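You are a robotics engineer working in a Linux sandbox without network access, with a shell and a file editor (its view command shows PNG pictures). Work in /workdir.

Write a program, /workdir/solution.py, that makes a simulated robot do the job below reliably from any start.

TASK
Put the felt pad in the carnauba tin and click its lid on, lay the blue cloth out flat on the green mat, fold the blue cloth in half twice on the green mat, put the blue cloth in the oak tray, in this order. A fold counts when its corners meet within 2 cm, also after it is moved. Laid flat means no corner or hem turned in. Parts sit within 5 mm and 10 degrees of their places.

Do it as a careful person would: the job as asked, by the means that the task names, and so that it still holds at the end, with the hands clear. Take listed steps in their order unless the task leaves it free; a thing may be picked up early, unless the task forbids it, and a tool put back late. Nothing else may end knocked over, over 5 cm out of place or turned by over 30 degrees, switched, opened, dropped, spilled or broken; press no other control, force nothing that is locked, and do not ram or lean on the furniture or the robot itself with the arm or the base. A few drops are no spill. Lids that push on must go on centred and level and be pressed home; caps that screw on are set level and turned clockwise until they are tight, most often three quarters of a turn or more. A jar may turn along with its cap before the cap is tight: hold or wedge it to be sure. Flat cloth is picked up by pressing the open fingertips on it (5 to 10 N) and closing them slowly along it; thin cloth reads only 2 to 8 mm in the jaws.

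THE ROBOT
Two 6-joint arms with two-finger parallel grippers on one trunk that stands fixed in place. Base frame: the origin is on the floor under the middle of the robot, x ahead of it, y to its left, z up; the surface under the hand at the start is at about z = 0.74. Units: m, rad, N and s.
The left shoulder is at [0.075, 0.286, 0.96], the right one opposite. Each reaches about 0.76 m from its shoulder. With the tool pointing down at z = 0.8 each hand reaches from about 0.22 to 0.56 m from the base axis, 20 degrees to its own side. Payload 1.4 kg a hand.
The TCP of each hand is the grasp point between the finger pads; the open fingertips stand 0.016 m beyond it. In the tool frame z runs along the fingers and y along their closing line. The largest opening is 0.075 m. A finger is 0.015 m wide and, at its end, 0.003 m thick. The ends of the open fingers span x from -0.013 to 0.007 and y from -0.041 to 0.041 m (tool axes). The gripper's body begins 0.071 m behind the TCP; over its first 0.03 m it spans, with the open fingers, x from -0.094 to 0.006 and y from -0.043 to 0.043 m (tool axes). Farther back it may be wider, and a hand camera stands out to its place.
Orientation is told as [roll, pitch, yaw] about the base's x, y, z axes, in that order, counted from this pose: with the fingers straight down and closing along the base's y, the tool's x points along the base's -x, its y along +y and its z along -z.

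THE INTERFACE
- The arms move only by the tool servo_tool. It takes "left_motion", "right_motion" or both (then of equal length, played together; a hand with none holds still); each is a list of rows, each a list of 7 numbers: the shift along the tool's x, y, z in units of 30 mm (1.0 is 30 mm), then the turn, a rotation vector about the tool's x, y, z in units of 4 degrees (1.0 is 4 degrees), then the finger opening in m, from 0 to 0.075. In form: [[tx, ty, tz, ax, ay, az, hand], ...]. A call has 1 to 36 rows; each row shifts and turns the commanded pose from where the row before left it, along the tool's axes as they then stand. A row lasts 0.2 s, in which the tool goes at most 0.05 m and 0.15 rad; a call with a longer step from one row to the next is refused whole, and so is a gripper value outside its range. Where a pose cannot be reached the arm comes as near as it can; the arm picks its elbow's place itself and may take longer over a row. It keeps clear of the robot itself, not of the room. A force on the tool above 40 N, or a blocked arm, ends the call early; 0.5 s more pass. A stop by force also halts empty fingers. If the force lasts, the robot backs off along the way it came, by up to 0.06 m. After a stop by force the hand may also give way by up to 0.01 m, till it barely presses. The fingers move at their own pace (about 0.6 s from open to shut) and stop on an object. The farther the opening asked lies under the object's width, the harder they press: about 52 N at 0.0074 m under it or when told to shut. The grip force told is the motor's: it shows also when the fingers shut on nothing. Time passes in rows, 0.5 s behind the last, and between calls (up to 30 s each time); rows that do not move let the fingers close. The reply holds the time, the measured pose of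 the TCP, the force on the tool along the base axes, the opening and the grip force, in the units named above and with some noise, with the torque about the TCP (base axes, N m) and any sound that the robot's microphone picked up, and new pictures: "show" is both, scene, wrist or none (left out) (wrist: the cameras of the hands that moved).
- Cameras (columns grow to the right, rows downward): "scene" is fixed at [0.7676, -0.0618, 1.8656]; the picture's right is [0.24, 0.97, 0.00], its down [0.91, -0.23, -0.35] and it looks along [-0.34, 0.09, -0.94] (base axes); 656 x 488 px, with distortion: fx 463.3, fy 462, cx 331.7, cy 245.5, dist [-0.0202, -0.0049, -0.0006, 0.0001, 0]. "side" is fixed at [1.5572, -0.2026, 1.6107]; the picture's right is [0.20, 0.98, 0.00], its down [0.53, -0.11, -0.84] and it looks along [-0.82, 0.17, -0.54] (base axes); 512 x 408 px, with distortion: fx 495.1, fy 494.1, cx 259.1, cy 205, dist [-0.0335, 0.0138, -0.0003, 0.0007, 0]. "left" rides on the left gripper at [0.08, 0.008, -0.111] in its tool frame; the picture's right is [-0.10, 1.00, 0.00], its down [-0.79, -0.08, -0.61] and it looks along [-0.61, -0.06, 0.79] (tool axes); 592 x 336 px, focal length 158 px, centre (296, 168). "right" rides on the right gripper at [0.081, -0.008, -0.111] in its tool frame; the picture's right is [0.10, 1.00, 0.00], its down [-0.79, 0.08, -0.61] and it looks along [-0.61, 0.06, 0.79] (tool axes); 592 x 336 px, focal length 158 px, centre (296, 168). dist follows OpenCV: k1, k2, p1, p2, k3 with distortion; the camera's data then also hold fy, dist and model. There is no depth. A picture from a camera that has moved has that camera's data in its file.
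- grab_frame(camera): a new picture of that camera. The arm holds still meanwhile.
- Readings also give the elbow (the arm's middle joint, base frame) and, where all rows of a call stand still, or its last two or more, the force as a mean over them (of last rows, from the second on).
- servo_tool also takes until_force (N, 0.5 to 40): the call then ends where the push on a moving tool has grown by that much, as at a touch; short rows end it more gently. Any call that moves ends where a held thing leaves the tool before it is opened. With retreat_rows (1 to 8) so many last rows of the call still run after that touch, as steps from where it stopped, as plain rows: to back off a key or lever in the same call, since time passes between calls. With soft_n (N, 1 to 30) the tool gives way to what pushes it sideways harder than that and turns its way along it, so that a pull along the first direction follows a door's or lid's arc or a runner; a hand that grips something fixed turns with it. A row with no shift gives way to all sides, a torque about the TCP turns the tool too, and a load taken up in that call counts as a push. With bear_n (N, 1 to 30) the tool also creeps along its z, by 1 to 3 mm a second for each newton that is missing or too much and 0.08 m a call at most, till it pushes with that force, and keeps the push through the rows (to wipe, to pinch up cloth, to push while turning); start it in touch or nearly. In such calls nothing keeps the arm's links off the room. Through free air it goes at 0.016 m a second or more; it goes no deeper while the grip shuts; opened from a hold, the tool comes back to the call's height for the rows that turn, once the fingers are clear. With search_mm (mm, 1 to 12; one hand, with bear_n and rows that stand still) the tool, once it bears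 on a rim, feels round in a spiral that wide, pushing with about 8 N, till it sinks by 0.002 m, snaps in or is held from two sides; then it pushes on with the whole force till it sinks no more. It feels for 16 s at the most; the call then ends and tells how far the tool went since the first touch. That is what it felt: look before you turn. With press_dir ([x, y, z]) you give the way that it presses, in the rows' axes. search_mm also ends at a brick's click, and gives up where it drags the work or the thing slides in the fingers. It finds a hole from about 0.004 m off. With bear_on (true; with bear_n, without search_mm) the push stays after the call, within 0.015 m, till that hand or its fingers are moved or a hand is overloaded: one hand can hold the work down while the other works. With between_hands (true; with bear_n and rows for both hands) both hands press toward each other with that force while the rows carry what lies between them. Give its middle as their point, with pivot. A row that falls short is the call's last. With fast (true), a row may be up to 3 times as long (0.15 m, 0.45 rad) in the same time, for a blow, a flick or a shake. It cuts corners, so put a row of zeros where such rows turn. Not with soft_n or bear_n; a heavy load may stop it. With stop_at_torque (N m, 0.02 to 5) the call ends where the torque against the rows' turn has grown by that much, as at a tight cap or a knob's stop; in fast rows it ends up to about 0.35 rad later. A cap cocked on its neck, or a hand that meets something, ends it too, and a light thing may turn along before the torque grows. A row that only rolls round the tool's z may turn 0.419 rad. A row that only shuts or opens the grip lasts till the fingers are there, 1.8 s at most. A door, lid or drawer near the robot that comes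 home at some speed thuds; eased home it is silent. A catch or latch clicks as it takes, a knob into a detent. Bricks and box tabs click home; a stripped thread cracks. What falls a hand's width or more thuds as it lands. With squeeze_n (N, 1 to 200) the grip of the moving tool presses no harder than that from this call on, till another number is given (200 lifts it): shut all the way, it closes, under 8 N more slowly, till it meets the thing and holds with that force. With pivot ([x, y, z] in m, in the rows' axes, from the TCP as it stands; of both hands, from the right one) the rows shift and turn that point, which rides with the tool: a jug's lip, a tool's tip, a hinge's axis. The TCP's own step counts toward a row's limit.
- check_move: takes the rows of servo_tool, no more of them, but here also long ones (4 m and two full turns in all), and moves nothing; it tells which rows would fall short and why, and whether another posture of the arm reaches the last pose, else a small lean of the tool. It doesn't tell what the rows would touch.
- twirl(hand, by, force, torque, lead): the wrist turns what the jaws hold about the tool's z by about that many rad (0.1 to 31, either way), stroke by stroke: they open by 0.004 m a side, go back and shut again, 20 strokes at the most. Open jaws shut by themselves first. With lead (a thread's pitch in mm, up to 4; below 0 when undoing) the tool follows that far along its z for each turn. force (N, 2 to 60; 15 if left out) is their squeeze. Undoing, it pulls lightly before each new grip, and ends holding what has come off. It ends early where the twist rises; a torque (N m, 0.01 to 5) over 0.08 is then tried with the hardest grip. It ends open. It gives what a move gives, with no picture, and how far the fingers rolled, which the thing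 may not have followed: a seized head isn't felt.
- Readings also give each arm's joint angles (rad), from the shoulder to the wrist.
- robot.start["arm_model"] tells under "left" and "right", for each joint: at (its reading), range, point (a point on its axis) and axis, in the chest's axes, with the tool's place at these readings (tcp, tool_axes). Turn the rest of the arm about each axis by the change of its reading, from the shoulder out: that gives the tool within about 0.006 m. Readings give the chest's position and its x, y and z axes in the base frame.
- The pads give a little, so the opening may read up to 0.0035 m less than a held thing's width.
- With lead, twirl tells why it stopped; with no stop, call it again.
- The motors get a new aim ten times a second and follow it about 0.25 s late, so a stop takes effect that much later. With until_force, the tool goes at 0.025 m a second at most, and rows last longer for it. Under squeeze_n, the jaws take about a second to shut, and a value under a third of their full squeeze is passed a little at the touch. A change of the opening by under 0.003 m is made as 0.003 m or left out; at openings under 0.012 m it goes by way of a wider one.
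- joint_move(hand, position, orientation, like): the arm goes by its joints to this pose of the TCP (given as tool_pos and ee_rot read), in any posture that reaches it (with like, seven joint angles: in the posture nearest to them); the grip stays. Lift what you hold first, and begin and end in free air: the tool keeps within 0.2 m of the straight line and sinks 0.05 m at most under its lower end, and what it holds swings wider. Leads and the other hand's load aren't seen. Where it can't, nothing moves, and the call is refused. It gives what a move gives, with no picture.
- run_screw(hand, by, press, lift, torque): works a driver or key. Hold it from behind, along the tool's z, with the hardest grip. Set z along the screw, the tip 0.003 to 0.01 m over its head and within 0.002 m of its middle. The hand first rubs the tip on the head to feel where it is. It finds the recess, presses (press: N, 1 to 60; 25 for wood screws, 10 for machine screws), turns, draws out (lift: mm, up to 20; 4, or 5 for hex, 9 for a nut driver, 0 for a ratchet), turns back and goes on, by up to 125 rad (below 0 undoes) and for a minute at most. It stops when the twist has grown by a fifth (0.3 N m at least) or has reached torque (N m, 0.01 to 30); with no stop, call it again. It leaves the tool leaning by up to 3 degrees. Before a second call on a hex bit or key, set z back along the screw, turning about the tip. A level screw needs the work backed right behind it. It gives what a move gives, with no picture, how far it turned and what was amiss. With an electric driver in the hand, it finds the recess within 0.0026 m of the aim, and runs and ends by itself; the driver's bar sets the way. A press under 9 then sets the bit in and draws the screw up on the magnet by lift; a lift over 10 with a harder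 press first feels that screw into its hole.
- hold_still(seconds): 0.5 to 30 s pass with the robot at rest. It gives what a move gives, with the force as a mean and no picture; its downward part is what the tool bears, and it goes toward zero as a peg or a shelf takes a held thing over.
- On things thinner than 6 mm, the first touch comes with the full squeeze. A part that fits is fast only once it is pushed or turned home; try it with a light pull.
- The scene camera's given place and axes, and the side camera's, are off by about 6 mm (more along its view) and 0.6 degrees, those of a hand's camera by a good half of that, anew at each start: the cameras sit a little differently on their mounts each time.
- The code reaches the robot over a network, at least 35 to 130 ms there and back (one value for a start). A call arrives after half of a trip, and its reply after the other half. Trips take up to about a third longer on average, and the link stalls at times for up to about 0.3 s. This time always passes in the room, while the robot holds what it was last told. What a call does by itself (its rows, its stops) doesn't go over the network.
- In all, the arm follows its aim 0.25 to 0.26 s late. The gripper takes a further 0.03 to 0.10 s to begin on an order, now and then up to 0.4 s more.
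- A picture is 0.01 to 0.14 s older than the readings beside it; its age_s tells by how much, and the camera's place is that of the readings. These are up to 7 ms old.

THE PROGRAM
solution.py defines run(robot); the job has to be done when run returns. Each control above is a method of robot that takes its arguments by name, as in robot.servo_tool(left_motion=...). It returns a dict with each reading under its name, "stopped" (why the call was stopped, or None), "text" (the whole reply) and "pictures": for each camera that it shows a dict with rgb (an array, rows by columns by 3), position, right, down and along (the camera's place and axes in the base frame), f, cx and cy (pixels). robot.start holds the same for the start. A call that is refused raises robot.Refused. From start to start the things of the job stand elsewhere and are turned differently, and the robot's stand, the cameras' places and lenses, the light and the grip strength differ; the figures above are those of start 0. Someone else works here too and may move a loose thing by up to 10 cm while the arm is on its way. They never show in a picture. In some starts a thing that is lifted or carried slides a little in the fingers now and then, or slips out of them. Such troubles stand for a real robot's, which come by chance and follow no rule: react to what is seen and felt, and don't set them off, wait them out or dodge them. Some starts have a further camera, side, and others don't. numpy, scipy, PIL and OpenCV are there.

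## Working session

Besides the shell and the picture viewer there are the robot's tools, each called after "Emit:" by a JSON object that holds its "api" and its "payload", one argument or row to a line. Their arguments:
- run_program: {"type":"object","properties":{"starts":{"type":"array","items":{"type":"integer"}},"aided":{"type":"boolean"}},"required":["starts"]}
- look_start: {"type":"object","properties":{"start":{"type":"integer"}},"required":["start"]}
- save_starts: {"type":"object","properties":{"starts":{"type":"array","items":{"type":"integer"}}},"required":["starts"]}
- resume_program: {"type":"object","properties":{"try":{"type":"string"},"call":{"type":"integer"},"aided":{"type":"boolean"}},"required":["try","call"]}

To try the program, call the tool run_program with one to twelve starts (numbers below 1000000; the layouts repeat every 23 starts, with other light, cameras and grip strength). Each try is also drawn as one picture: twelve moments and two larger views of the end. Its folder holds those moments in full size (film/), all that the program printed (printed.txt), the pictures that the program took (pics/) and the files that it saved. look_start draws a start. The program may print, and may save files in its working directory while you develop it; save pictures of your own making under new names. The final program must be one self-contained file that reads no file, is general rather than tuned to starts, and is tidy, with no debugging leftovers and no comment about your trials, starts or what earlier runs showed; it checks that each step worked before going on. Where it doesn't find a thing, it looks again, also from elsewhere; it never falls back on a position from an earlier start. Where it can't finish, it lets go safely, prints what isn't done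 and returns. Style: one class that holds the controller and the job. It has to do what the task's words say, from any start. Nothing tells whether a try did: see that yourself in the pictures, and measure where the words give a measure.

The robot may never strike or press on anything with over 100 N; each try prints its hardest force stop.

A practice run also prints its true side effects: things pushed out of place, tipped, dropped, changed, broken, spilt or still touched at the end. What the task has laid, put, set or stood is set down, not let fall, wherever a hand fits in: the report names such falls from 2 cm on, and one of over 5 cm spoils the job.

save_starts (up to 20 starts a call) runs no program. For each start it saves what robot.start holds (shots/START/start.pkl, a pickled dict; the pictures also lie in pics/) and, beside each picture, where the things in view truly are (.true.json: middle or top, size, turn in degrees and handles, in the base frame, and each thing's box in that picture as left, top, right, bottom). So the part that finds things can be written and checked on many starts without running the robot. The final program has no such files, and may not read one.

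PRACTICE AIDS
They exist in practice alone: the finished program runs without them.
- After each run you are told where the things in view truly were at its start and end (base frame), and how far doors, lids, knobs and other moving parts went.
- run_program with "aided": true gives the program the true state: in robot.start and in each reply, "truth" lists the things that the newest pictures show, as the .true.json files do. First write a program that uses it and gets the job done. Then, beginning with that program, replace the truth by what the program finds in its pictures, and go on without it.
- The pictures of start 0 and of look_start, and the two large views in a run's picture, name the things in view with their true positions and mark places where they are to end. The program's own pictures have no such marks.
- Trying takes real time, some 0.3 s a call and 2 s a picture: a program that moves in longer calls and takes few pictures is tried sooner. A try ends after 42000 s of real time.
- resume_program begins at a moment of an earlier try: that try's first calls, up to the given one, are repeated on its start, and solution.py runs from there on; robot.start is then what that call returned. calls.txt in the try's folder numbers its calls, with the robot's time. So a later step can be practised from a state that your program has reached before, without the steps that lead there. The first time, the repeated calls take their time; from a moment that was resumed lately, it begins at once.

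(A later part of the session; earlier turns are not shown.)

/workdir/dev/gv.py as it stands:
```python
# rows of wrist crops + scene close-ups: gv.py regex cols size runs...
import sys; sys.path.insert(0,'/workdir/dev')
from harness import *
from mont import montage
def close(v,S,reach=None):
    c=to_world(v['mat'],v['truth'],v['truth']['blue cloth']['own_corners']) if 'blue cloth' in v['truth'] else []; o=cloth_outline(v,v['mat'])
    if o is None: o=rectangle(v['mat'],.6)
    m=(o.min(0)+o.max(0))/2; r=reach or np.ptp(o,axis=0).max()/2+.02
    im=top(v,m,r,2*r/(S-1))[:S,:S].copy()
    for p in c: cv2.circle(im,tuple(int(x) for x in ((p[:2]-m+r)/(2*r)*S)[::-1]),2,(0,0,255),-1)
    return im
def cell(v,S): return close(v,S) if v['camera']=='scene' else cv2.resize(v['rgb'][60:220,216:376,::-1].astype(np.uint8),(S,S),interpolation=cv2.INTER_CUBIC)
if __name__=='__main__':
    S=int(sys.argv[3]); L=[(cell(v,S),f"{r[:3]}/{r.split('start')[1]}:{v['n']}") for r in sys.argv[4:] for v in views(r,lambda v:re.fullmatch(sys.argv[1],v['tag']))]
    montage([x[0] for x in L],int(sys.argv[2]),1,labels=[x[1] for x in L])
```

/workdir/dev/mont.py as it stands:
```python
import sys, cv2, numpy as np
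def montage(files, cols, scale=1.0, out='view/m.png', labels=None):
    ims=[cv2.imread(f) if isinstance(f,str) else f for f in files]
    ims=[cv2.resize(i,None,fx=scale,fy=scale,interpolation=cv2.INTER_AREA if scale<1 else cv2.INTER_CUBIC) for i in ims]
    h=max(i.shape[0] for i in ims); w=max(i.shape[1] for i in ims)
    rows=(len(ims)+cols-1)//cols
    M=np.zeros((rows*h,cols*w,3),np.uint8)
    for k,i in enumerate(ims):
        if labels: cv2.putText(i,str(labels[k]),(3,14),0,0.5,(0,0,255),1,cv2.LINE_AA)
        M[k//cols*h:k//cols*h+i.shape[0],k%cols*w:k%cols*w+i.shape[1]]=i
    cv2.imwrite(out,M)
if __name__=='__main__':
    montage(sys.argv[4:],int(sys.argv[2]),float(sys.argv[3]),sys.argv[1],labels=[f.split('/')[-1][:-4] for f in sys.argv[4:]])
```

```bash
cd /workdir; cat src/42_cloth_vision.py; cat dev/u1.py; cat dev/u2.py; cat dev/pv.py; cat dev/ua.py
```

```text
# ---------------------------------------------------------------- the cloth in pictures

def cloth_outline(view, mat):
    """Places 2 mm apart round the cloth, anticlockwise; None if it does not show."""
    places = grid(mat[:2] + [0.0, 0.05], 0.6, 0.002)
    on_bench = into_frame(mat, places)[..., 0] > -MAT / 2 - 0.05
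    blue = on_bench & (from_above(view, "blue", places, TABLE + 0.003) > BLUE)
    mask = largest_patch(morph(morph(blue, cv2.MORPH_OPEN, 1), cv2.MORPH_CLOSE, 5))
    if mask.sum() < 1000:
        return None
    line = ndimage.gaussian_filter1d(outlines(mask)[0], 1.5, axis=0, mode="wrap")
    line = places[0, 0] + 0.002 * line[:, ::-1]
    along = np.cumsum(length(line - np.roll(line, 1, axis=0)))
    steps = np.arange(0, along[-1], 0.002)
    return np.stack([np.interp(steps, along, part, period=along[-1]) for part in line.T], axis=-1)


def spread_of(outline):
    """The share of the cloth's area that its outline covers."""
    return cv2.contourArea(outline.astype(np.float32)) / CLOTH ** 2


def tips_of(outline):
    """Where the outline juts out: place, inner angle and the way inward."""
    ahead = unit(np.roll(outline, -20, axis=0) - np.roll(outline, -4, axis=0))
    behind = unit(np.roll(outline, 20, axis=0) - np.roll(outline, 4, axis=0))
    angles = (bearing(behind) - bearing(ahead)) % (2 * np.pi)
    chords = length(np.roll(outline, -14, axis=0) - np.roll(outline, 14, axis=0))
    sharpest = (chords == ndimage.minimum_filter1d(chords, 21, mode="wrap")) & (angles < 2.6)
    return [Tip(outline[index], angles[index], heading(bearing(ahead[index]) + angles[index] / 2))
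            for index in np.flatnonzero(sharpest)]


def near_any(tip, places):
    return any(length(tip.place - place) < 0.06 for place in places)


def pairs_of(outline, spent):
    """Pairs of tips for the two hands, first those that are most like neighbouring corners.

    Tips at places that are spent count less. Each pair tells whether the cloth lies beyond it.
    """
    pairs = []
    for left, right in permutations(tips_of(outline), 2):
        hem, bulge = left.place - right.place, aside(left.place, right.place, outline)
        if abs(bearing(hem) - np.pi / 2) < 1.3 and 0.18 < length(hem) < 1.12 * CLOTH:
            flaws = (abs(length(hem) - CLOTH) + min(bulge.max(), -bulge.min()) + 0.01 * (bulge.mean() < 0)
                     + 0.04 * (abs(left.angle - np.pi / 2) + abs(right.angle - np.pi / 2))
                     + 0.02 * (near_any(left, spent) + near_any(right, spent)) ** 3)
            pairs.append((flaws, {"left": left, "right": right}, bulge.mean() > 0))
    limit = 0.3 if spread_of(outline) > 0.6 else 0.19
    return [(tips, beyond) for flaws, tips, beyond in sorted(pairs, key=lambda pair: pair[0]) if flaws < limit]


def four_corners(outline):
    """Corners of the four straight sides that fit the outline, and how far it strays from them."""
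    box = cv2.boxPoints(cv2.minAreaRect(outline.astype(np.float32) * 1000)) / 1000
    corners = box[np.argsort(bearing(box - box.mean(axis=0)))].astype(float)
    corners = np.roll(corners, -np.argmax([unit(second - first)[0] for first, second in sides_of(corners)]), axis=0)
    for _ in range(3):
        gaps = abs(np.array([aside(first, second, outline) for first, second in sides_of(corners)]))
        lines = []
        for side in range(4):
            points = outline[gaps.argmin(axis=0) == side].astype(np.float32) * 1000
            if len(points) < 10:
                return corners, CLOTH
            dx, dy, x, y = cv2.fitLine(points, cv2.DIST_L1, 0, 0.01, 0.01).ravel()
            lines.append([dy, -dx, (dx * y - dy * x) / 1000])
        crossings = np.cross(np.roll(lines, 1, axis=0), lines)
        if abs(crossings[:, 2]).min() < 0.5:
            return corners, CLOTH
        corners = (crossings[:, :2] / crossings[:, 2:]).astype(float)
    return corners, max(gaps.min(axis=0).max(), 0.7 * length(outline[:, None] - corners).min(axis=0).max())


def corner_tip(corners, index):
    ways = unit(corners[[index - 1, (index + 1) % 4]] - corners[index])
    return Tip(corners[index], np.pi / 2, unit(ways.sum(axis=0)))


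def side_middle(view, first, second):
    """The middle of a side of the cloth: at the woven stripe next to halfway, where one shows."""
    middle, along = (first + second) / 2, unit(second - first)
    steps, depths = np.arange(-0.024, 0.0241, 0.001), np.linspace(0.008, 0.03, 12)
    places = middle + steps[:, None, None] * along + depths[:, None] * heading(bearing(along) + np.pi / 2)
    light = sample(view["rgb"][..., 0], project(view, at_height(places, TABLE + 0.004))).mean(axis=1)
    light = ndimage.gaussian_filter1d(light, 2)
    return middle + steps[light.argmax()] * along * (light.max() > 1.15 * np.median(light))


def halving_line(view, corners):
    """A tip for each hand at the middles of the left and right sides, such that the hands face each other."""
    right, left = side_middle(view, *corners[:2]), side_middle(view, *corners[2:])
    across = unit(right - left)
    return {"left": Tip(left, np.pi, across, bearing(across)), "right": Tip(right, np.pi, -across, bearing(-across))}


def outer_corners(view, tip, height, fan=0.5):
    """The two of the cloth's own corners that lie farthest to either side of a tip of several layers."""
    places = grid(tip.place, 0.07, 0.001)
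    mask = largest_patch(morph(from_above(view, "blue", places, height) > 0.7 * BLUE, cv2.MORPH_CLOSE, 3))
    if not mask.any():
        raise RuntimeError("the corner of the cloth was not found")
    ways = heading(bearing(-tip.inward) + np.array([-fan, fan]))
    return places[mask][(places[mask] @ ways.T).argmax(axis=0)]


def between_corners(view, corners, hand):
    """The place halfway between the two corners on a hand's side, as its camera shows them."""
    tips = [corner_tip(corners, index) for index in ((2, 3) if hand == "left" else (0, 1))]
    return np.mean([outer_corners(view, tip, TABLE + 0.003) for tip in tips], axis=(0, 1))


def top_corner(view, corners, height):
    """How well the stripes on the folded cloth match a flat quarter of it, and where they put its own corner."""
    stripes = np.exp(-((abs(np.arange(-0.068, 0.069, 0.002)) - CLOTH / 12) / 0.003) ** 2).astype(np.float32)
    fits = []
    for angle in bearing(corners[0] - corners[2]) - np.pi / 4 + np.linspace(-0.2, 0.2, 17):
        frame = np.r_[corners.mean(axis=0), angle]
        places = at_height(from_frame(frame, grid([0, 0], 0.094, 0.002)), height)
        light = np.nan_to_num(sample(view["rgb"][..., 0], project(view, places)))
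        scores = cv2.matchTemplate(cv2.morphologyEx(light, cv2.MORPH_TOPHAT, disc(3)),
                                   np.maximum.outer(stripes, stripes), cv2.TM_CCOEFF_NORMED)
        shift = 0.002 * np.array(np.unravel_index(scores.argmax(), scores.shape)) - 0.026
        fits.append((scores.max(), from_frame(frame, shift + CLOTH / 4 - 0.006)))
    return max(fits, key=lambda fit: fit[0])


def shortfalls(outline):
    """How far the outline stays short of each of its four corners."""
    return length(outline[:, None] - four_corners(outline)[0]).min(axis=0)


def shear_of(corners):
    """How far the near side of a parallelogram is offset along the far one."""
    return (length(corners[3] - corners[1]) - length(corners[2] - corners[0])) / np.sqrt(2)


def is_open(outline):
    """Whether all four sides of the cloth show, whatever its corners do."""
    return spread_of(outline) > 0.78 and abs(side_lengths(four_corners(outline)[0]) - CLOTH).max() < 0.05


def misshape(outline, size):
    """How far an outline is from a rectangle of this size along x and y."""
    corners, stray = four_corners(outline)
    return max(stray, abs(side_lengths(corners) - np.tile(size, 2)).max() / 2)


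import sys; sys.path.insert(0,'/workdir/dev')
from ua import *
from mont import montage
L=[];N=[]
for r in sorted(glob.glob(f'/workdir/runs/{sys.argv[1]}_*')):
    r=os.path.basename(r); print(); print(r[-3:],end=' '); last=None; seq=[]
    for n,j in scenes(r):
        if not hasattr(j,'tray'): j.tray=find_tray(j.look('scene'),j.mat)
        try: o=j.see_cloth()
        except RuntimeError: continue
        if misshape(o,(CLOTH/2,CLOTH/2))>.03 or n<100: last=None; continue
        t=find_tray(j.scene,j.mat); j.tray=j.tray if t is None else t
        c=four_corners(o)[0]; intray=beyond_tray(j.tray,c.mean(0))<0
        op=np.pi/4 if last is None else last+.3
        j.see_square(op); q=j.square; first=last is None; last=bearing(-q.tip.inward)
        if first or intray:
            s='%s%d a%s n%.0f s%s'%('T' if intray else 'M',n,S(q.apart),100*q.neat,S(side_lengths(q.corners)[[3,0]].max()-CLOTH/2))
            if intray and seq and seq[-1][0]=='T': continue
            seq.append(s); print(s,end=' | '); L.append(top(j.scene,q.corners.mean(0),.125,.25/169)[:170,:170]); N.append(r[-2:]+' '+s[0]+s[s.index(' '):])
montage(L,9,1,labels=N)
import sys; sys.path.insert(0,'/workdir/dev')
from ua import *
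for r in sorted(glob.glob(f'/workdir/runs/{sys.argv[1]}*')):
    r=os.path.basename(r); out=[r[-3:]+':']; W=[(num(p),p.split('_')[-1][0]) for p in pics(r) if p.endswith(('left.png','right.png'))]; last=0
    for n,j in scenes(r):
        w=''.join(c for k,c in W if last<k<n); dn=n-last; last=n
        try: o=j.see_cloth()
        except RuntimeError: out.append('?'); continue
        if len(out)==1 and spread_of(o)<.3 and n<130: continue
        m=[misshape(o,s) for s in ((CLOTH,CLOTH),(CLOTH/2,CLOTH),(CLOTH,CLOTH/2),(CLOTH/2,CLOTH/2))]
        w={'lrlr':'WAD','lrlrlr':'MID','lr':'Q','l':'C','r':'C'}.get(w,w)
        if not w and dn>17: w='a'
        out.append(w+('%d'%(m[0]*1000) if is_open(o) else 'HSF'[np.argmin(m[1:])]+'%d'%(min(m[1:])*1000) if min(m[1:])<.025 else '%d%%'%(100*spread_of(o))))
    print(*out)
import sys,glob,json,os; sys.path.insert(0,'/workdir/dev')
from harness import *
# pv.py cols size from to run : top views of an unaided run's scene pictures
cols,W,a,b=map(int,sys.argv[1:5]); T=[]
for r in sys.argv[5:]:
  for p in sorted(glob.glob(f'runs/{r}/pics/*_scene.png'),key=lambda p:int(os.path.basename(p).split('_')[0])):
    n=int(os.path.basename(p).split('_')[0])
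    if not a<=n<=b: continue
    q=json.load(open(p[:-3]+'json')); v=dict(rgb=cv2.imread(p)[:,:,::-1].astype(np.float32),pose=camera_pose(q),focal=np.array([q['f'],q.get('fy') or q['f']]),centre=np.array([q['cx'],q['cy']]),dist=np.array(q.get('dist') or [0]*5,float))
    im=cv2.resize(top(v,[.5,0],.34,.002),(W,W),interpolation=cv2.INTER_AREA); cv2.putText(im,str(n),(3,14),0,.45,(0,0,255),1); T.append(im)
T+=[T[0]*0]*(-len(T)%cols); cv2.imwrite('view/m.png',np.vstack([np.hstack(T[i:i+cols]) for i in range(0,len(T),cols)]))
import sys,glob,json,os; sys.path.insert(0,'/workdir/dev')
from harness import *
def S(x): return str((np.asarray(x)*1000).round().astype(int).tolist()).replace(' ','')
def num(p): return int(os.path.basename(p).split('_')[0])
def pics(r,cam='*'): return sorted(glob.glob(f'/workdir/runs/{r}/pics/*_{cam}.png'),key=num)
def load(p):
    q=json.load(open(p[:-3]+'json')); q['rgb']=cv2.imread(p)[:,:,::-1]; return q
class Fake:
    Refused=KeyError
    def grab_frame(s,camera): return {'pictures':{camera:load(s.p)}}
def scenes(r):
    j=Job.__new__(Job); j.robot=Fake(); j.gripper={}; j.tint={}; j.scene_error=np.zeros(6); j.mat=None; j.park=lambda *a:None
    for p in pics(r,'scene'):
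        j.robot.p=p
        if num(p)==0: continue
        if j.mat is None:
            v=j.look('scene'); j.mat=find_mat(v); j.fit_scene_camera(v); j.spot=np.clip([0.44, 0], j.mat[:2] - 0.035, j.mat[:2] + 0.03); continue
        yield num(p),j
```

```bash
cd /workdir; python dev/u2.py 217; ls runs/217_start300/pics | grep scene | tr '\n' ' ' | sed 's/_scene.png//g; s/[0-9]*_scene.json//g'
```

```text
300: a45% a62% a13 C12 12 11 11 12 a33% 33% 33% 33% 33% 33% 33% 33% 33% 33% 33% 33% 33% 33% 33% 33% 33% 33% a31% a68% a14 C7 5 4 Q5 7 4 WADH11 S8 rlrlrF9 F9 F10 F14 F13
301: a44% a16 C8 4 4 WAD83% 83% a10 8 5 MID81% 81% a14 12 6 5 MID80% 80% a11 8 6 MIDH7 S4 rlrlrF7 F7 F8 F10 F9 a35% a49% a11 9 5 Q5 4 5 5 Q83% 83% a11 7 4 MIDH5 S5 rlrlrF4 F4 F3 F8 F8 CF8
302: a44% a78% a11 C6 4 WAD84% 84% a17 11 4 WAD83% 83% a8 4 4 WAD82% 82% a9 5 MIDH4 S3 rlrlrF5 F5 F6 F5 F6 F6 aH23 a45% a52% a65% a64% a82% 85% a11 C10 7 6 7 6 C7 a14 C10 7 7 8 C7 7 Q7 7 8 C10 a24 20 C22 16 16 19 a12 C10 7 6 6 C5 Q6 6 WAD82% 82% a14 16 7 C6 MIDH7 S8 rlrlrF8 F8 a26% 31% a52% a16 C18 C17 a84% a79% a7 6 8 9 8 C4 MIDH7 S8 rlrlrF4 F4 F4 F3 F6 F6 F6
303: a37% a52% a69% a13 10 8 5 Q6 4 4 3 WADH7 S9 rlrlrF13 F13 aF22 28% a51% a74% a14 C14 a77% a87% a17 C18 12 3 MIDH7 S10 rlrlrF8 F8 F6 F4 F4 a24% a42% a30 C27 C28 a26 C27 a80% a84% a17 7 6 6 5 MIDH4 S5 rlrlrF6 F7 F8 F7 F7 F8
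304: a27% a74% a88% a12 C12 12 11 a19 C20 C19 a12 8 4 MIDH5 S5 rlrlrF6 F6 F5 F6 F6 F5 28% a54% a79% 28 C29 C29 a10 4 3 3 4 MIDH7 S8 rlrlrF5 F6 F5 F4 F4 F4 F4
305: a30% aS22 a46% a8 6 C5 3 Q3 3 WADH4 S3 rlrlrF4 F4 F4 F6 F6 F6
306: rrr23% rr23% rrr23% rr23%
307: a47% a84% a11 5 4 Q4 4 4 4 Q82% 82% a7 4 5 MIDH7 S9 rlrlrF6 F5 28% a41% a44% a46% a16 C10 12 C11 C10 12 a13 C13 a21 C21 C20 19 16 a14 9 5 Q5 5 5 4 WADH10 S8 rlrlrF5 F5 F4 F4 F4 F4 F4
308: a30% a64% a10 4 3 MIDH8 S9 rlrlrF7 F7 aF19 24% a25% 30% a61% a7 4 3 Q3 5 3 3 3 WADH6 S11 rlrlrF7 F7 F6 F8 F8 a28% a43% a86% a10 7 4 4 5 Q5 4 4 4 4 WADH8 S9 rlrlrF13 F13 a32% a37% a56% a55% a55% 36% a56% a15 C11 C6 5 Q8 7 7 Q83% 83% a8 5 4 Q5 5 4 4 Q82% 82% a6 4 5 MIDH4 S4 rlrlrF5 F6 F4 F7 F7 F6
309: a35% a74% a10 C8 9 10 C7 MIDH6 S8 rlrlrF4 F4 F4 F3 F3 F3
310: a38% a69% a84% a74% a19 C19 a80% a17 C13 10 8 C7 MIDH11 S8 rlrlrF6 F6 43% a69% a13 C11 6 5 Q6 7 6 Q82% 82% a11 7 5 Q5 4 5 5 4 WADH4 S4 rlrlrF6 F6 aF17 a30% aH10 a12 7 4 6 Q4 4 4 Q82% 82% a10 5 4 WAD82% 82% a16 C9 5 5 Q7 5 5 4 Q83% 83% a8 6 6 Q5 5 4 WADH5 S4 rlrlrF8 F8 F8 F8 F7 F7 CF7
311: a24% a45% a77% a31% a49% 39% a63% a11 9 8 C6 Q8 7 8 7 8 C8 a14 C13 8 9 a16 C16 8 9 a80% a28 28 7 7 7 7 C7 a9 7 6 6 C5 Q6 5 4 4 5 WADH4 S4 rlrlrF8 F8 a17% aH15 a16 C13 10 C9 9 10 10 a12 C13 9 8 C6 C6 Q6 6 7 C4 Q83% 83% a10 9 5 Q4 3 3 WADH5 S2 rlrlrF11 F11 a16% aH18 a15 C7 7 6 7 C5 Q5 7 6 4 4 WADH6 S7 rlrlrF10 F10 a14% 29% a53% a77% 77% C76%
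 000  004  025  026  031  036  061  093  094  113  137  158  169  180  191  202  213  231  238  245  252  259  266  273  280  287  294  301  308  315  322  329  336  343  350  375  396  425  436  446  456  469  479  489  512  519  570  571  577  591  592 
```

```bash
cd /workdir; python dev/pv.py 6 220 200 376 217_start300; sed -n 232,247p runs/217_start300/calls.txt | cut -c1-220; sed -n 350,360p runs/217_start300/calls.txt | cut -c1-220
```

```text
232 433.6 s grab_frame
233 441.1 s servo_tool
234 441.9 s joint_move
235 442.6 s joint_move
236 443.4 s servo_tool
237 444.3 s servo_tool
238 451.1 s servo_tool
239 451.1 s grab_frame
240 458.4 s servo_tool
241 459.2 s joint_move
242 459.9 s joint_move
243 460.7 s servo_tool
244 461.6 s servo_tool
245 468.4 s servo_tool
246 468.4 s grab_frame
247 475.7 s servo_tool
350 705.4 s servo_tool
351 706.3 s servo_tool
352 707.3 s servo_tool
353 708.2 s servo_tool
354 709.4 s servo_tool
355 714.8 s servo_tool
356 715.7 s servo_tool
357 716.9 s servo_tool
358 722.9 s servo_tool
359 722.9 s grab_frame
360 723.0 s check_move
```

View /workdir/view/m.png

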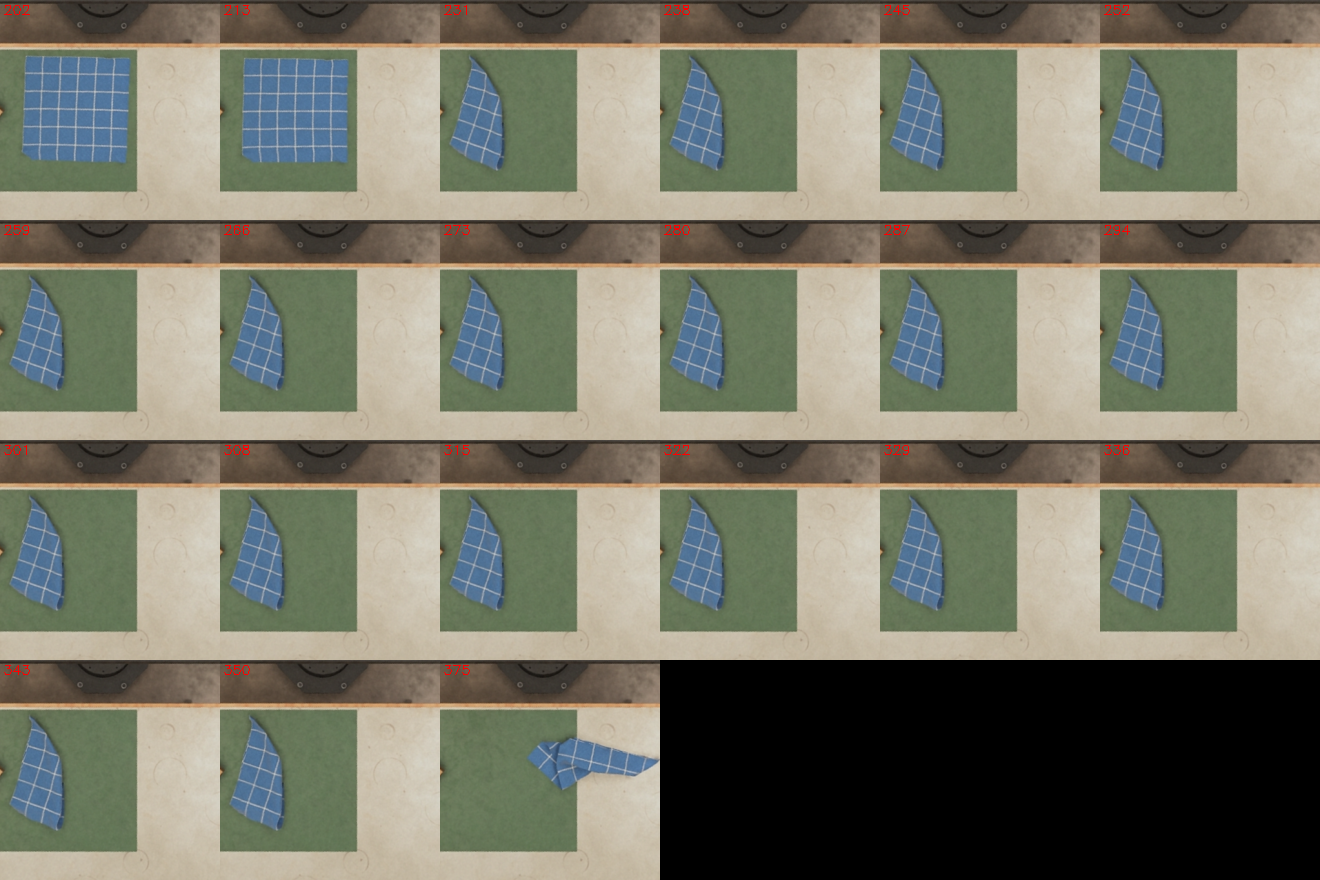

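```bash
cd /workdir; cat src/50_ctrl.py; ls runs/217_start300/
```

```text
# ---------------------------------------------------------------- controller and job

class Job:
    """Drives both arms and does the job. A step that cannot be finished raises RuntimeError."""

    def __init__(self, robot):
        self.robot = robot
        self.clicked = False
        self.note(robot.start)
        self.aim = dict(self.read)
        self.grips = {}
        self.mount = {}
        self.opening = {hand: OPEN for hand in SIDE}
        self.errors = {hand: USUAL_ERRORS.copy() for hand in SIDE}
        self.scene_error = np.zeros(6)
        self.tint = {}
        self.gripper = {}
        self.scene = self.mat = self.spot = self.tray = self.home = self.entry = self.tin = self.square = None

    # ------------------------------------------------------------ moving

    def note(self, reply):
        self.reading, self.read = reply, {}
        self.clicked |= any(sound in str(reply.get("heard")) for sound in ("snap", "click"))
        for hand in SIDE:
            axes = Rotation.from_euler("xyz", reply[hand + "_ee_rot"]).as_matrix() @ FINGERS_DOWN
            self.read[hand] = pose_of(reply[hand + "_tool_pos"] + TIP_BEYOND_TCP * axes[:, 2], axes)

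    def corrected(self, hand, read):
        return true_pose(hand, arm_joints(hand, read), self.errors[hand])

    def as_read(self, hand, pose):
        """What the arm reads when the hand is truly at this pose."""
        read = pose
        for _ in range(3):
            joints = arm_joints(hand, read)
            read = arm_pose(hand, joints) @ np.linalg.inv(true_pose(hand, joints, self.errors[hand])) @ pose
        return read

    def pose(self, hand):
        return self.corrected(hand, self.read[hand])

    def aimed(self, hand):
        return self.corrected(hand, self.aim[hand])

    def tip(self, hand):
        return self.pose(hand)[:3, 3]

    def width(self, hand):
        return self.reading[hand + "_gripper_width"]

    def squeeze(self, hand):
        return self.reading[hand + "_grasp_force"]

    def can_reach(self, hand, pose):
        return has_room(pose) and reaches(hand, self.as_read(hand, pose))

    def reaching(self, hand, point, lean=0.1, yaw=None):
        """A pose with level fingertips that leans as near to the given angle as the arm allows, or None."""
        yaw = outward(hand, point) if yaw is None else yaw
        poses = (leaning(point, yaw, lean + more) for more in TILTS)
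        return next((pose for pose in poses if self.can_reach(hand, pose)), None)

    def nearest_to(self, hand, pose):
        """The pose in reach that comes nearest to this one: tilted if need be, else drawn in."""
        inward = at_height(unit([0.4, 0.3 * SIDE[hand]] - pose[:2, 3]), 0.1)
        for back, tilt in product(np.arange(0, 0.3, 0.01), TILTS):
            near = tilted(shifted(pose, back * inward), outward(hand, pose[:3, 3]), tilt)
            roll = SIDE[hand] * arm_joints(hand, near)[5]
            near = near @ nudge([0, 0, 0, 0, 0, roll - np.clip(roll, -1.8, 1.8)])
            if reaches(hand, near) and self.can_reach(hand, near):
                return near
        raise RuntimeError("a place lies out of reach")

    def play(self, tracks, **options):
        """Sends each hand's list of (pose as read, opening); tells whether it ran to its end.

        A call also ends where cloth merely shifts in the fingers: then the rest is played.
        """
        while all(tracks.values()):
            motions = {hand + "_motion": [] for hand in tracks}
            for hand, track in tracks.items():
                for pose, opening in track[:MOST_ROWS]:
                    motions[hand + "_motion"].append(row_between(self.aim[hand], pose, opening))
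                    self.aim[hand], self.opening[hand] = pose, opening
            self.note(self.robot.servo_tool(**motions, **options))
            shift = re.search(r"row (\d+).*left the tool", self.reading["stopped"] or "")
            tracks = {hand: track[int(shift[1]) - 1 if shift else MOST_ROWS:] for hand, track in tracks.items()}
            if self.reading["stopped"] or "out of reach" in self.reading["text"]:
                for hand in SIDE:
                    self.aim_here(hand)
                if not shift:
                    return False
                count = max(rows_between(self.aim[hand], track[0][0], 0.15) for hand, track in tracks.items())
                tracks = {hand: [(blend(self.aim[hand], track[0][0], row / count), track[0][1])
                                 for row in range(1, count)] + track for hand, track in tracks.items()}
        return True

    def aim_here(self, hand):
        """Makes the hand's present pose its aim, which is unknown after a call that ended early."""
        self.aim[hand] = self.read[hand]
        with suppress(self.robot.Refused):
            self.note(self.robot.joint_move(hand=hand, position=self.reading[hand + "_tool_pos"],
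                                            orientation=self.reading[hand + "_ee_rot"],
                                            like=self.reading[hand + "_joint angles"]))

    def move(self, ways, speed=0.22, opening=None, rows=1, rest=0, calm=False, **options):
        """Moves hands together, each straight through its list of poses (None: stay).

        The fingers go to the opening over the first stretch; a stretch has at least so many rows.
        """
        tracks = {hand: [] for hand in ways}
        now = {hand: (self.aim[hand], self.opening[hand]) for hand in ways}
        for stretch in zip(*ways.values()):
            goals = {hand: now[hand][0] if pose is None else within_limits(hand, self.as_read(hand, pose))
                     for hand, pose in zip(ways, stretch)}
            count = max(rows, *(rows_between(now[hand][0], goal, speed) for hand, goal in goals.items()))
            for hand, goal in goals.items():
                pose, gap = now[hand]
                change = 0 if opening is None else opening - gap
                tracks[hand] += [(blend(pose, goal, row / count), gap + change * row / count)
                                 for row in range(1, count + 1)]
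                now[hand] = tracks[hand][-1]
        if calm:
            tracks = {hand: calmed([(self.aim[hand], self.opening[hand])] + track) for hand, track in tracks.items()}
        return self.play({hand: track + track[-1:] * rest for hand, track in tracks.items()}, **options)

    def go(self, hand, *poses, **options):
        return self.move({hand: poses}, **options)

    def settle(self, goals, within=0.0015, tries=3):
        """Works off what friction leaves between free hands and goals near them."""
        for _ in range(tries):
            misses = {hand: goal[:3, 3] - self.tip(hand) for hand, goal in goals.items()}
            misses = {hand: miss for hand, miss in misses.items() if within < length(miss) < 0.03}
            if not misses:
                return
            self.play({hand: [(shifted(self.aim[hand], 0.85 * miss), self.opening[hand])] * 2
                       for hand, miss in misses.items()})

    def travel(self, goals, height=TABLE + 0.11, **options):
        """Takes hands to their goals, crossing the bench at no less than this height and coming down slowly."""
        ways = {}
        for hand, goal in goals.items():
            if length((self.aim[hand] - self.read[hand])[:3, 3]) > 0.02:
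                self.aim_here(hand)
            start = self.aimed(hand)
            joints = np.linspace(arm_joints(hand, start), arm_joints(hand, goal), 4)
            way = [start] + [arm_pose(hand, between) for between in joints[1:-1]] + [goal]
            ways[hand] = [shifted(pose, UP * max(0, height - pose[2, 3])) for pose in way]
            ways[hand] += [shifted(goal, UP * np.clip(height - goal[2, 3], 0, above)) for above in (0.04, 0.02, 0)]
        return self.move(ways, **options)

    def park(self, *hands):
        """Opens the hands and swings them out to the sides, clear of the scene camera's view."""
        goals = {hand: self.reaching(hand, [0.18, 0.55 * SIDE[hand], 0.98]) for hand in hands or SIDE}
        goals = {hand: goal for hand, goal in goals.items() if length(goal[:3, 3] - self.tip(hand)) > 0.03}
        if goals and not self.travel(goals, opening=OPEN):
            for hand, goal in 2 * list(goals.items()):
                self.go(hand, shifted(self.pose(hand), 0.08 * unit(self.tip(hand) - self.tip(OTHER[hand])) * [1, 1, 0]))
                self.travel({hand: goal}, opening=OPEN)

    # ------------------------------------------------------------ looking

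    def look(self, camera):
        picture = self.robot.grab_frame(camera=camera)["pictures"][camera]
        rgb = np.asarray(picture["rgb"], np.float32)
        dist = picture.get("dist")
        view = {"rgb": rgb, "grey": rgb.mean(axis=2), "pose": camera_pose(picture),
                "focal": np.array([picture["f"], picture.get("fy") or picture["f"]]),
                "centre": np.array([picture["cx"], picture["cy"]]),
                "dist": np.zeros(5) if dist is None else np.array(dist, float),
                "blind": self.gripper.get(camera, np.zeros(rgb.shape[:2], bool))}
        if camera in SIDE:
            mount = self.mount.setdefault(camera, np.linalg.inv(self.read[camera]) @ view["pose"])
            self.read[camera] = view["pose"] @ np.linalg.inv(mount)  # a hand may creep on after a call
            view["joints"] = arm_joints(camera, self.read[camera])
            view["pose"] = self.pose(camera) @ mount @ nudge(self.errors[camera][16:])
        else:
            view["pose"] = view["pose"] @ nudge(self.scene_error)
        if self.tint.get(camera) is None:
            self.tint[camera] = mat_tint(view, self.mat)
        tint = self.tint[camera]
        view["colour"] = chroma(rgb) - ((-0.15, -0.22) if tint is None else tint)
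        view["blue"] = view["colour"][..., 1] - view["colour"][..., 0]
        return view

    def calibrate(self):
        """Finds the mat, then fits the scene camera and both arms to its edges."""
        for hand in SIDE:
            self.look(hand)
        self.park()
        for _ in range(3):
            self.tint.clear()
            view = self.look("scene")
            self.mat = find_mat(view)
            if self.mat is not None:
                break
        else:
            raise RuntimeError("the green mat was not found")
        self.fit_scene_camera(view)
        views = {hand: [] for hand in SIDE}
        for ahead, aside, height, twist, lean in ((-0.08, 0.32, 0.15, -0.7, 0.0), (0.1, 0.22, 0.16, -0.3, 0.3),
                                                  (0.0, 0.15, 0.2, 0.8, 0.2), (-0.1, 0.15, 0.16, 0.2, -0.1),
                                                  (-0.1, 0.2, 0.13, -0.1, 0.6)):
            goals = {}
            for hand, side in SIDE.items():
                point = at_height(from_frame(self.mat, [ahead, aside * side]), TABLE + height)
                goals[hand] = self.nearest_to(hand, leaning(point, outward(hand, point) + twist * side, lean))
            self.travel(goals, rest=1)
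            for hand in SIDE:
                views[hand].append(self.look(hand))
        for hand in SIDE:
            self.fit_arm(hand, views[hand])

    def fit_scene_camera(self, view):
        rays = sight_lines(view, mat_edge(view))
        spread = np.array([0.006, 0.006, 0.012, 0.01, 0.01, 0.01])

        def misfit(error):
            pixels = off_mat_edge(view["pose"] @ nudge(error * spread), rays, self.mat) * view["focal"][0]
            return np.r_[2 * pixels, error]

        self.scene_error = spread * least_squares(misfit, np.zeros(6), loss="soft_l1").x

    def fit_arm(self, hand, views):
        mount = self.mount[hand]
        self.gripper[hand], tips = gripper_shape(views, project({**views[0], "pose": mount}, OPEN_TIPS))
        sightings = [(view["joints"], sight_lines(view, mat_edge(view))) for view in views]

        def misfit(scaled, tolerance):
            errors = USUAL_ERRORS + ERROR_SPREAD * scaled
            camera = mount @ nudge(errors[16:])
            pixels = views[0]["focal"][0] * np.concatenate(
                [off_mat_edge(true_pose(hand, joints, errors) @ camera, rays, self.mat)
                 for joints, rays in sightings])
            off_tips = project({**views[0], "pose": camera}, OPEN_TIPS) - tips
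            return np.r_[scaled, 3 * off_tips.ravel(), 0.6 * tolerance * np.arctan(pixels / tolerance)]

        scaled = np.zeros(len(USUAL_ERRORS))
        for tolerance in (15, 4, 1.5):
            scaled = least_squares(misfit, scaled, args=(tolerance,), ftol=1e-3, max_nfev=15).x
        self.errors[hand] = USUAL_ERRORS + ERROR_SPREAD * scaled
calls.txt
film
film.png
pics
printed.txt
solution.py
```

```bash
cd /workdir; cat dev/t9.py; echo ------; cat dev/t10.py; echo ------; cat dev/t11.py; ls -la dev/*.pkl
```

```text
import sys,glob; sys.path.insert(0,'/workdir/dev')
from gv import *
R=[]
for p in sorted(sum((glob.glob(f'/workdir/runs/{a}_*') for a in sys.argv[1:]),[])):
  r=os.path.basename(p)
  if not os.path.exists(p+'/views.pkl'): continue
  for v in views(r,lambda v:v['tag']=='f2' and v['camera']=='scene'):
    t=to_world(v['mat'],v['truth'],v['truth']['blue cloth']['own_corners']); o=cloth_outline(v,v['mat'])
    if o is None or misshape(o,(CLOTH/2,CLOTH/2))>.03: continue
    c=four_corners(o)[0]; c=np.roll(c,-length(c-t.mean(0)[:2]).argmin(),axis=0); lv=level_at(v['tray'],c.mean(0))
    R.append(dict(name=r[:3]+'/'+r.split('start')[1]+'mT'[int(lv>TABLE)],run=r,n=v['n'],t=t,c=c,lv=lv,o=o,v={k:(v[k].astype(np.float16) if k in('rgb','blue') else v[k]) for k in ('rgb','blue','pose','focal','centre','dist','blind')}))
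import ua
FIN={300:[[0.527,-0.376,0.751],[0.528,-0.376,0.749],[0.514,-0.378,0.766],[0.521,-0.381,0.764]],301:[[0.452,-0.428,0.755],[0.447,-0.43,0.754],[0.448,-0.43,0.761],[0.431,-0.433,0.762]],302:[[0.389,-0.404,0.754],[0.387,-0.405,0.751],[0.392,-0.41,0.764],[0.394,-0.407,0.755]],303:[[0.465,-0.195,0.771],[0.478,-0.191,0.749],[0.481,-0.193,0.756],[0.48,-0.201,0.764]],304:[[0.464,-0.351,0.751],[0.467,-0.355,0.756],[0.468,-0.361,0.766],[0.463,-0.351,0.749]],305:[[0.5,-0.221,0.754],[0.499,-0.215,0.751],[0.5,-0.214,0.749],[0.485,-0.218,0.761]],307:[[0.415,-0.301,0.751],[0.414,-0.3,0.749],[0.412,-0.311,0.762],[0.415,-0.303,0.753]],308:[[0.357,-0.329,0.755],[0.35,-0.336,0.757],[0.349,-0.338,0.758],[0.357,-0.326,0.749]],309:[[0.436,-0.257,0.762],[0.431,-0.251,0.749],[0.432,-0.252,0.751],[0.442,-0.253,0.752]],310:[[0.424,-0.126,0.762],[0.433,-0.128,0.763],[0.415,-0.12,0.759],[0.412,-0.119,0.749]]}
for s,t in FIN.items():
    r=f'217_start{s}'; t=np.array(t)
    for n,j in ua.scenes(r): pass
    o=j.see_cloth(); v=j.scene; c=four_corners(o)[0]; c=np.roll(c,-length(c-t.mean(0)[:2]).argmin(),axis=0)
    R.append(dict(name=f'217/{s}T',run=r,n=n,t=t,c=c,lv=TRAY_FLOOR,o=o,v={k:(v[k].astype(np.float16) if k in('rgb','blue') else v[k]) for k in ('rgb','blue','pose','focal','centre','dist','blind')}))
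pickle.dump(R,open('/workdir/dev/R.pkl','wb')); print(len(R))
------
import sys; sys.path.insert(0,'/workdir/dev')
from ua import *
R=pickle.load(open('/workdir/dev/R.pkl','rb')); D=[]; last=None
for r in R:
    v={k:(x.astype(np.float32) if k in('rgb','blue') else x) for k,x in r['v'].items()}; c,t,lv=r['c'],r['t'],r['lv']
    dup=last is not None and last['run']==r['run'] and last['lv']==lv and r['n']-last['n']<25; last=r
    e=outer_corners(v,corner_tip(c,0),lv+.004); neat,tp=top_corner(v,c,lv+.008); yaw=bearing(c[0]-c[2])-np.pi/4
    D.append(dict(name=r['name'],dup=dup,d=length(t[:,None,:2]-t[:,:2]).max(),neat=neat,e=into_frame(np.r_[tp,yaw],e),t=np.c_[into_frame(np.r_[tp,yaw],t),t[:,2]-lv],c=into_frame(np.r_[tp,yaw],c),s=side_lengths(c)[[3,0]]-CLOTH/2,tray=lv>TABLE,n=r['n']))
pickle.dump(D,open('/workdir/dev/D.pkl','wb'))
for tr in (0,1):
    print('\ntray' if tr else 'mat')
    for d in sorted(D,key=lambda d:d['d']):
        a=max(length(d['e'][0]-d['e'][1])-.003,*length(d['e']))
        if d['tray']==tr and not d['dup'] and d['neat']>.6 and a<.028: print('%s:%s'%(S(d['d']),S(a))+('s' if d['s'].max()>.0105 else '')+('n' if d['neat']<.66 else ''),end=' ')
------
import sys; sys.path.insert(0,'/workdir/dev')
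from ua import *
from mont import montage
R=pickle.load(open('/workdir/dev/R.pkl','rb')); D=pickle.load(open('/workdir/dev/D.pkl','rb')); L=[];N=[]
for r,d in zip(R,D):
    a=max(length(d['e'][0]-d['e'][1])-.003,*length(d['e']))
    if d['dup'] or d['d']<.0205 or a>.0205 or d['neat']<.66 or d['s'].max()>.0105: continue
    v={k:(x.astype(np.float32) if k in('rgb','blue') else x) for k,x in r['v'].items()}; c=r['c']; fr=np.r_[c.mean(0)*.8+.2*c[0],bearing(c[0]-c[2])-np.pi/4]
    im=np.nan_to_num(sample(v['rgb'],project(v,at_height(from_frame(fr,grid([0,0],.1,.2/249)),r['lv']+.006))))[:250,:250,::-1].astype(np.uint8).copy()
    if '217' not in r['name']:
      for p in r['t']: cv2.circle(im,tuple(int(x) for x in ((into_frame(fr,p)+.1)/.2*250)[::-1]),2,(0,0,255),-1)
    L.append(im); N.append(r['name']+' '+S(d['d'])); print(r['name'],S(d['t']),'e',S(d['e']))
montage(L,6,1,labels=N)
-rw-r--r-- 1 agent agent     21110 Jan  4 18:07 dev/C.pkl
-rw-r--r-- 1 agent agent     83628 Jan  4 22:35 dev/D.pkl
-rw-r--r-- 1 agent agent 591831404 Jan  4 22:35 dev/R.pkl
-rw-r--r-- 1 agent agent   1888993 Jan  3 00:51 dev/cal.pkl
-rw-r--r-- 1 agent agent    204265 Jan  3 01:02 dev/probe.pkl
-rw-r--r-- 1 agent agent      8876 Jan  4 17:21 dev/sq.pkl
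-rw-r--r-- 1 agent agent       329 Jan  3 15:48 dev/squares.pkl
-rw-r--r-- 1 agent agent   8467932 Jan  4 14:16 dev/tr.pkl
```

```bash
cd /workdir; cat dev/full.py; cat dev/batch.py; cat dev/of.py; cat build.sh
```

```text
from harness import *
def run_no(): return int(os.path.basename(os.getcwd())[:3])
def S(x): return str((np.asarray(x)*1000).round().astype(int).tolist()).replace(' ','')
def inside(*names): return next((f.name for f in traceback.extract_stack() if f.name in names),None)
def faults(v):
    t=v['truth']['blue cloth']
    if t.get('lies_open',0)<.7: return '%d%%'%(100*t.get('lies_open',0))
    o=cloth_outline(v,v['mat']); c,_=four_corners(o); T=to_world(v['mat'],v['truth'],t['own_corners']); s=''
    for i in (0,3,1,2):
        k=length(T[:,:2]-c[i]).argmin(); d=length(T[k,:2]-c[i])*1000
        s+=('.' if d<16 else '%d%s'%(d,'u' if T[k,2]<TABLE+.0035 else 'o'))+('/' if i==3 else '')
    return ('%d(%s)'%(1000*misshape(o,(CLOTH,CLOTH)),s)).replace('(../..)','')
class TimeUp(BaseException): pass
class Lab(Dev):
    cap=1e9
    def see_cloth(s):
        o=super().see_cloth(); s.before=s.corners(); did=s.__dict__.pop('did',None)
        if did in('f1','sw'): s.half(did,o)
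        elif did: s.views[-1]['tag']=did; print('OFF',s.__dict__.pop('who','')+did+faults({**s.views[-1],**s.scene}))
        if s.robot.t>s.cap and inside('flatten'): raise Exception('cap')
        return o
    def plan_lay(s,o,sp,turn):
        p=super().plan_lay(o,sp,turn); s.did='U' if turn else 'a'; return p
    def hang_out(s,*a): s.did='H'; super().hang_out(*a)
    def pull_hem(s,c,h,*a):
        s.did='P'; n=s.robot.n; super().pull_hem(c,h,*a); s.who='FN'[h[0]-2]+'!'*(s.robot.n<n+3)
    def halve(s,*a): super().halve(*a); s.did='f1'
    def pinch(s,tips,*a):
        T=s.before[:,:2]; s.nips=0; r=super().pinch(tips,*a)
        s.who=''.join((lambda d:str(d.argmin()) if d.min()<.038 else '~' if d.min()<.07 else 'x')(length(T-s.grips[h][:2,3])) for h in tips if s.grips.get(h) is not None)+'+'*(s.nips-1)+'!'*(not r)
        return r
    nips=0
    def nip(s,*a):
        s.nips+=1; r=super().nip(*a)
        if inside('halve'):
            t=s.corners(); t=t[np.argsort(-t[:,1])]; print('OFF mid'+'WAD'*(not r)+'!'*(not s.holding(*SIDE)),*[h[0]+S((t[2*i:2*i+2,:2].mean(0)-s.tip(h)[:2])@heading(line_between(s.grips)[1]-np.pi/2)) for i,h in enumerate(SIDE)])
        if inside('stow_cloth'): print('OFF w%.1f/%.0f'%(1000*s.width('right'),s.squeeze('right')))
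        return r
    def set_down(s,*h,**k):
        if inside('flatten') and not s.holding(*h): s.who=s.__dict__.get('who','')+'?'
        super().set_down(*h,**k)
    def swivel(s,*a): s.did='Q'+''.join(map(str,a[2:])) if inside('flatten') else 'sw'; super().swivel(*a)
    def flip_corner(s,c,i,sh): s.did='C'; n=s.robot.n; r=super().flip_corner(c,i,sh); s.who='%d'%(sh*1000)+'!'*(s.robot.n<n+3)+'^'*int(r); return r
    def lay_out(s,t,way): s.did+='io'[int(way[-1][0][0]>way[0][0][0])]; super().lay_out(t,way)
    def order(s): a=s.half0; o=np.lexsort((a[:,2],a[:,0]>a[:,0].mean())); return o[[2,3,1,0]]
    open_side='left'
    def fold_over(s,*a,**k):
        s.half0=s.before; t=s.half0[s.order()]; s.one=length(a[0][0]-a[0][3])>.24
        if not s.one: print('OFF s',S(t[[1,2]]-t[[0,3]]))
        super().fold_over(*a,**k)
        if s.one: s.did='f1'
    def tighten(s,hands,f):
        super().tighten(hands,f)
        if inside('scoop'):
            h=hands[0]; s.look(h,'ar'); s.views[-1]['label']='shut'; print('OFF',h[0]+'%.1f/%.0f'%(1000*s.width(h),s.squeeze(h)),*[S((c-s.tip(h))@s.pose(h)[:3,[2,0]]*[-1,1]) for c in s.corners()[s.order()] if length(c-s.tip(h))<.075])
    def settle(s,g,*a,**k):
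        super().settle(g,*a,**k); who=traceback.extract_stack()[-2].name
        if who=='fold_over':
            for h in SIDE: s.look(h,'ar'); s.views[-1]['label']='lay'
            t=s.corners()[s.order()]; print('OFF e',S([e[:2]-t[length(t[:2,:2]-e[:2]).argmin(),:2] for e in s.seen[-2:][:1+s.one]]),'t%.1f'%np.arctan2(s.pose('left')[0,2],-s.pose('left')[2,2]))
        if who=='scoop': h=next(iter(g)); s.look(h,'ar'); s.views[-1]['label']='gap'; print('OFF h'+S(g[h][2,3]-.77))
    def sweep(s,*a,**k):
        r=super().sweep(*a,**k)
        if k.get('opening')==.04 and traceback.extract_stack()[-2].name=='fold_over':
            s.look('left','ar'); s.views[-1]['label']='lay'; t=s.corners()[s.order()]; print('OFF o'+S(t[2:]-t[0]))
        return r
    def see_corner(s,*a): r=super().see_corner(*a); s.seen=s.__dict__.get('seen',[])[-1:]+[r]; return r
    def half(s,tag,o):
        s.views[-1]['tag']=tag; t=s.corners(); D=length(t[:,None]-t)
        pr=sorted([(a,b) if t[a,2]>t[b,2] else (b,a) for a in range(4) for b in range(a) if D[a,b]<.12],key=lambda p:-t[p[0],1])
        print('OFF',tag,'#%d'%s.robot.n,S([t[a]-t[b] for a,b in pr]) if tag=='f1' else '','m'+S(min(misshape(o,(CLOTH/2,CLOTH)),misshape(o,(CLOTH,CLOTH/2)))))
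    def see_square(s,a):
        try: super().see_square(a)
        finally: s.views[-1]['tag']='f2'
        _,tip,d,neat=s.square; t=s.corners()[s.order()]; q=np.c_[into_frame(np.r_[t[0,:2],bearing(-tip.inward)-np.pi/4],t)[:,::SIDE[s.open_side]],t[:,2]-t[0,2]]
        if inside('line_up'): return print('OFF li',S(length(t[:,None,:2]-t[:,:2]).max()))
        print('OFF #%d'%s.robot.n,'saw',S(d),'n%.0f'%(100*neat),'s'+S(side_lengths(s.square.corners)[[3,0]]-CLOTH/2),'=%.0f/%.0f'%(length(t[:,None,:2]-t[:,:2]).max()*1000,length(t[:,None]-t).max()*1000),S(q[1:]))
    def put_lid_on(s):
        super().put_lid_on(); print('OFF t%d'%s.robot.t,S(s.true('carnauba tin lid')-s.true('carnauba wax tin')))
    def fold_twice(s,c):
        print('OFF NL #%d t%d'%(s.robot.n,s.robot.t),'z'+S(s.corners()[:,2]-TABLE),s.robot.truth['blue cloth']['lies_open'],'sk'+S(shear_of(c)))
        try: return super().fold_twice(c)
        except RuntimeError as e: print('OFF',e); raise
    def stow_cloth(s):
        print('OFF STOW')
        try: super().stow_cloth(); print('OFF DONE t%d'%s.robot.t)
        except RuntimeError as e: print('OFF',e); raise
class Once(Lab):
    def check_square(s): pass
    def put_cloth_away(s): s.slide_tray(s.plan_bench()); s.fold_twice(s.flatten()); s.stow_cloth()
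class Cloth(Once):
    def put_pad_in_tin(s): pass
    def put_lid_on(s): pass
    def tidy_up(s): pass
import sys; sys.path.insert(0,'/workdir/dev')
from full import *
class X(Lab): cap=950
def run(robot): drive(robot,lambda j:j.run(),cls=X)
import sys,glob,os
for a in sys.argv[1:]:
  for p in sorted(glob.glob(f'/workdir/runs/{a}' if '_' in a else f'/workdir/runs/{a}_*'),key=lambda p:int(p.split('start')[1])):
    r=os.path.basename(p); print(r[:3]+'/'+r.split('start')[1],' | '.join(l[4:].strip() for l in open(p+'/log.txt') if l.startswith(('OFF','RESULT EXC','Stopped'))).replace('| NL','\n   '))
#!/bin/bash
cd /workdir; cat src/*.py > job.py; python3 -c "import job"
```

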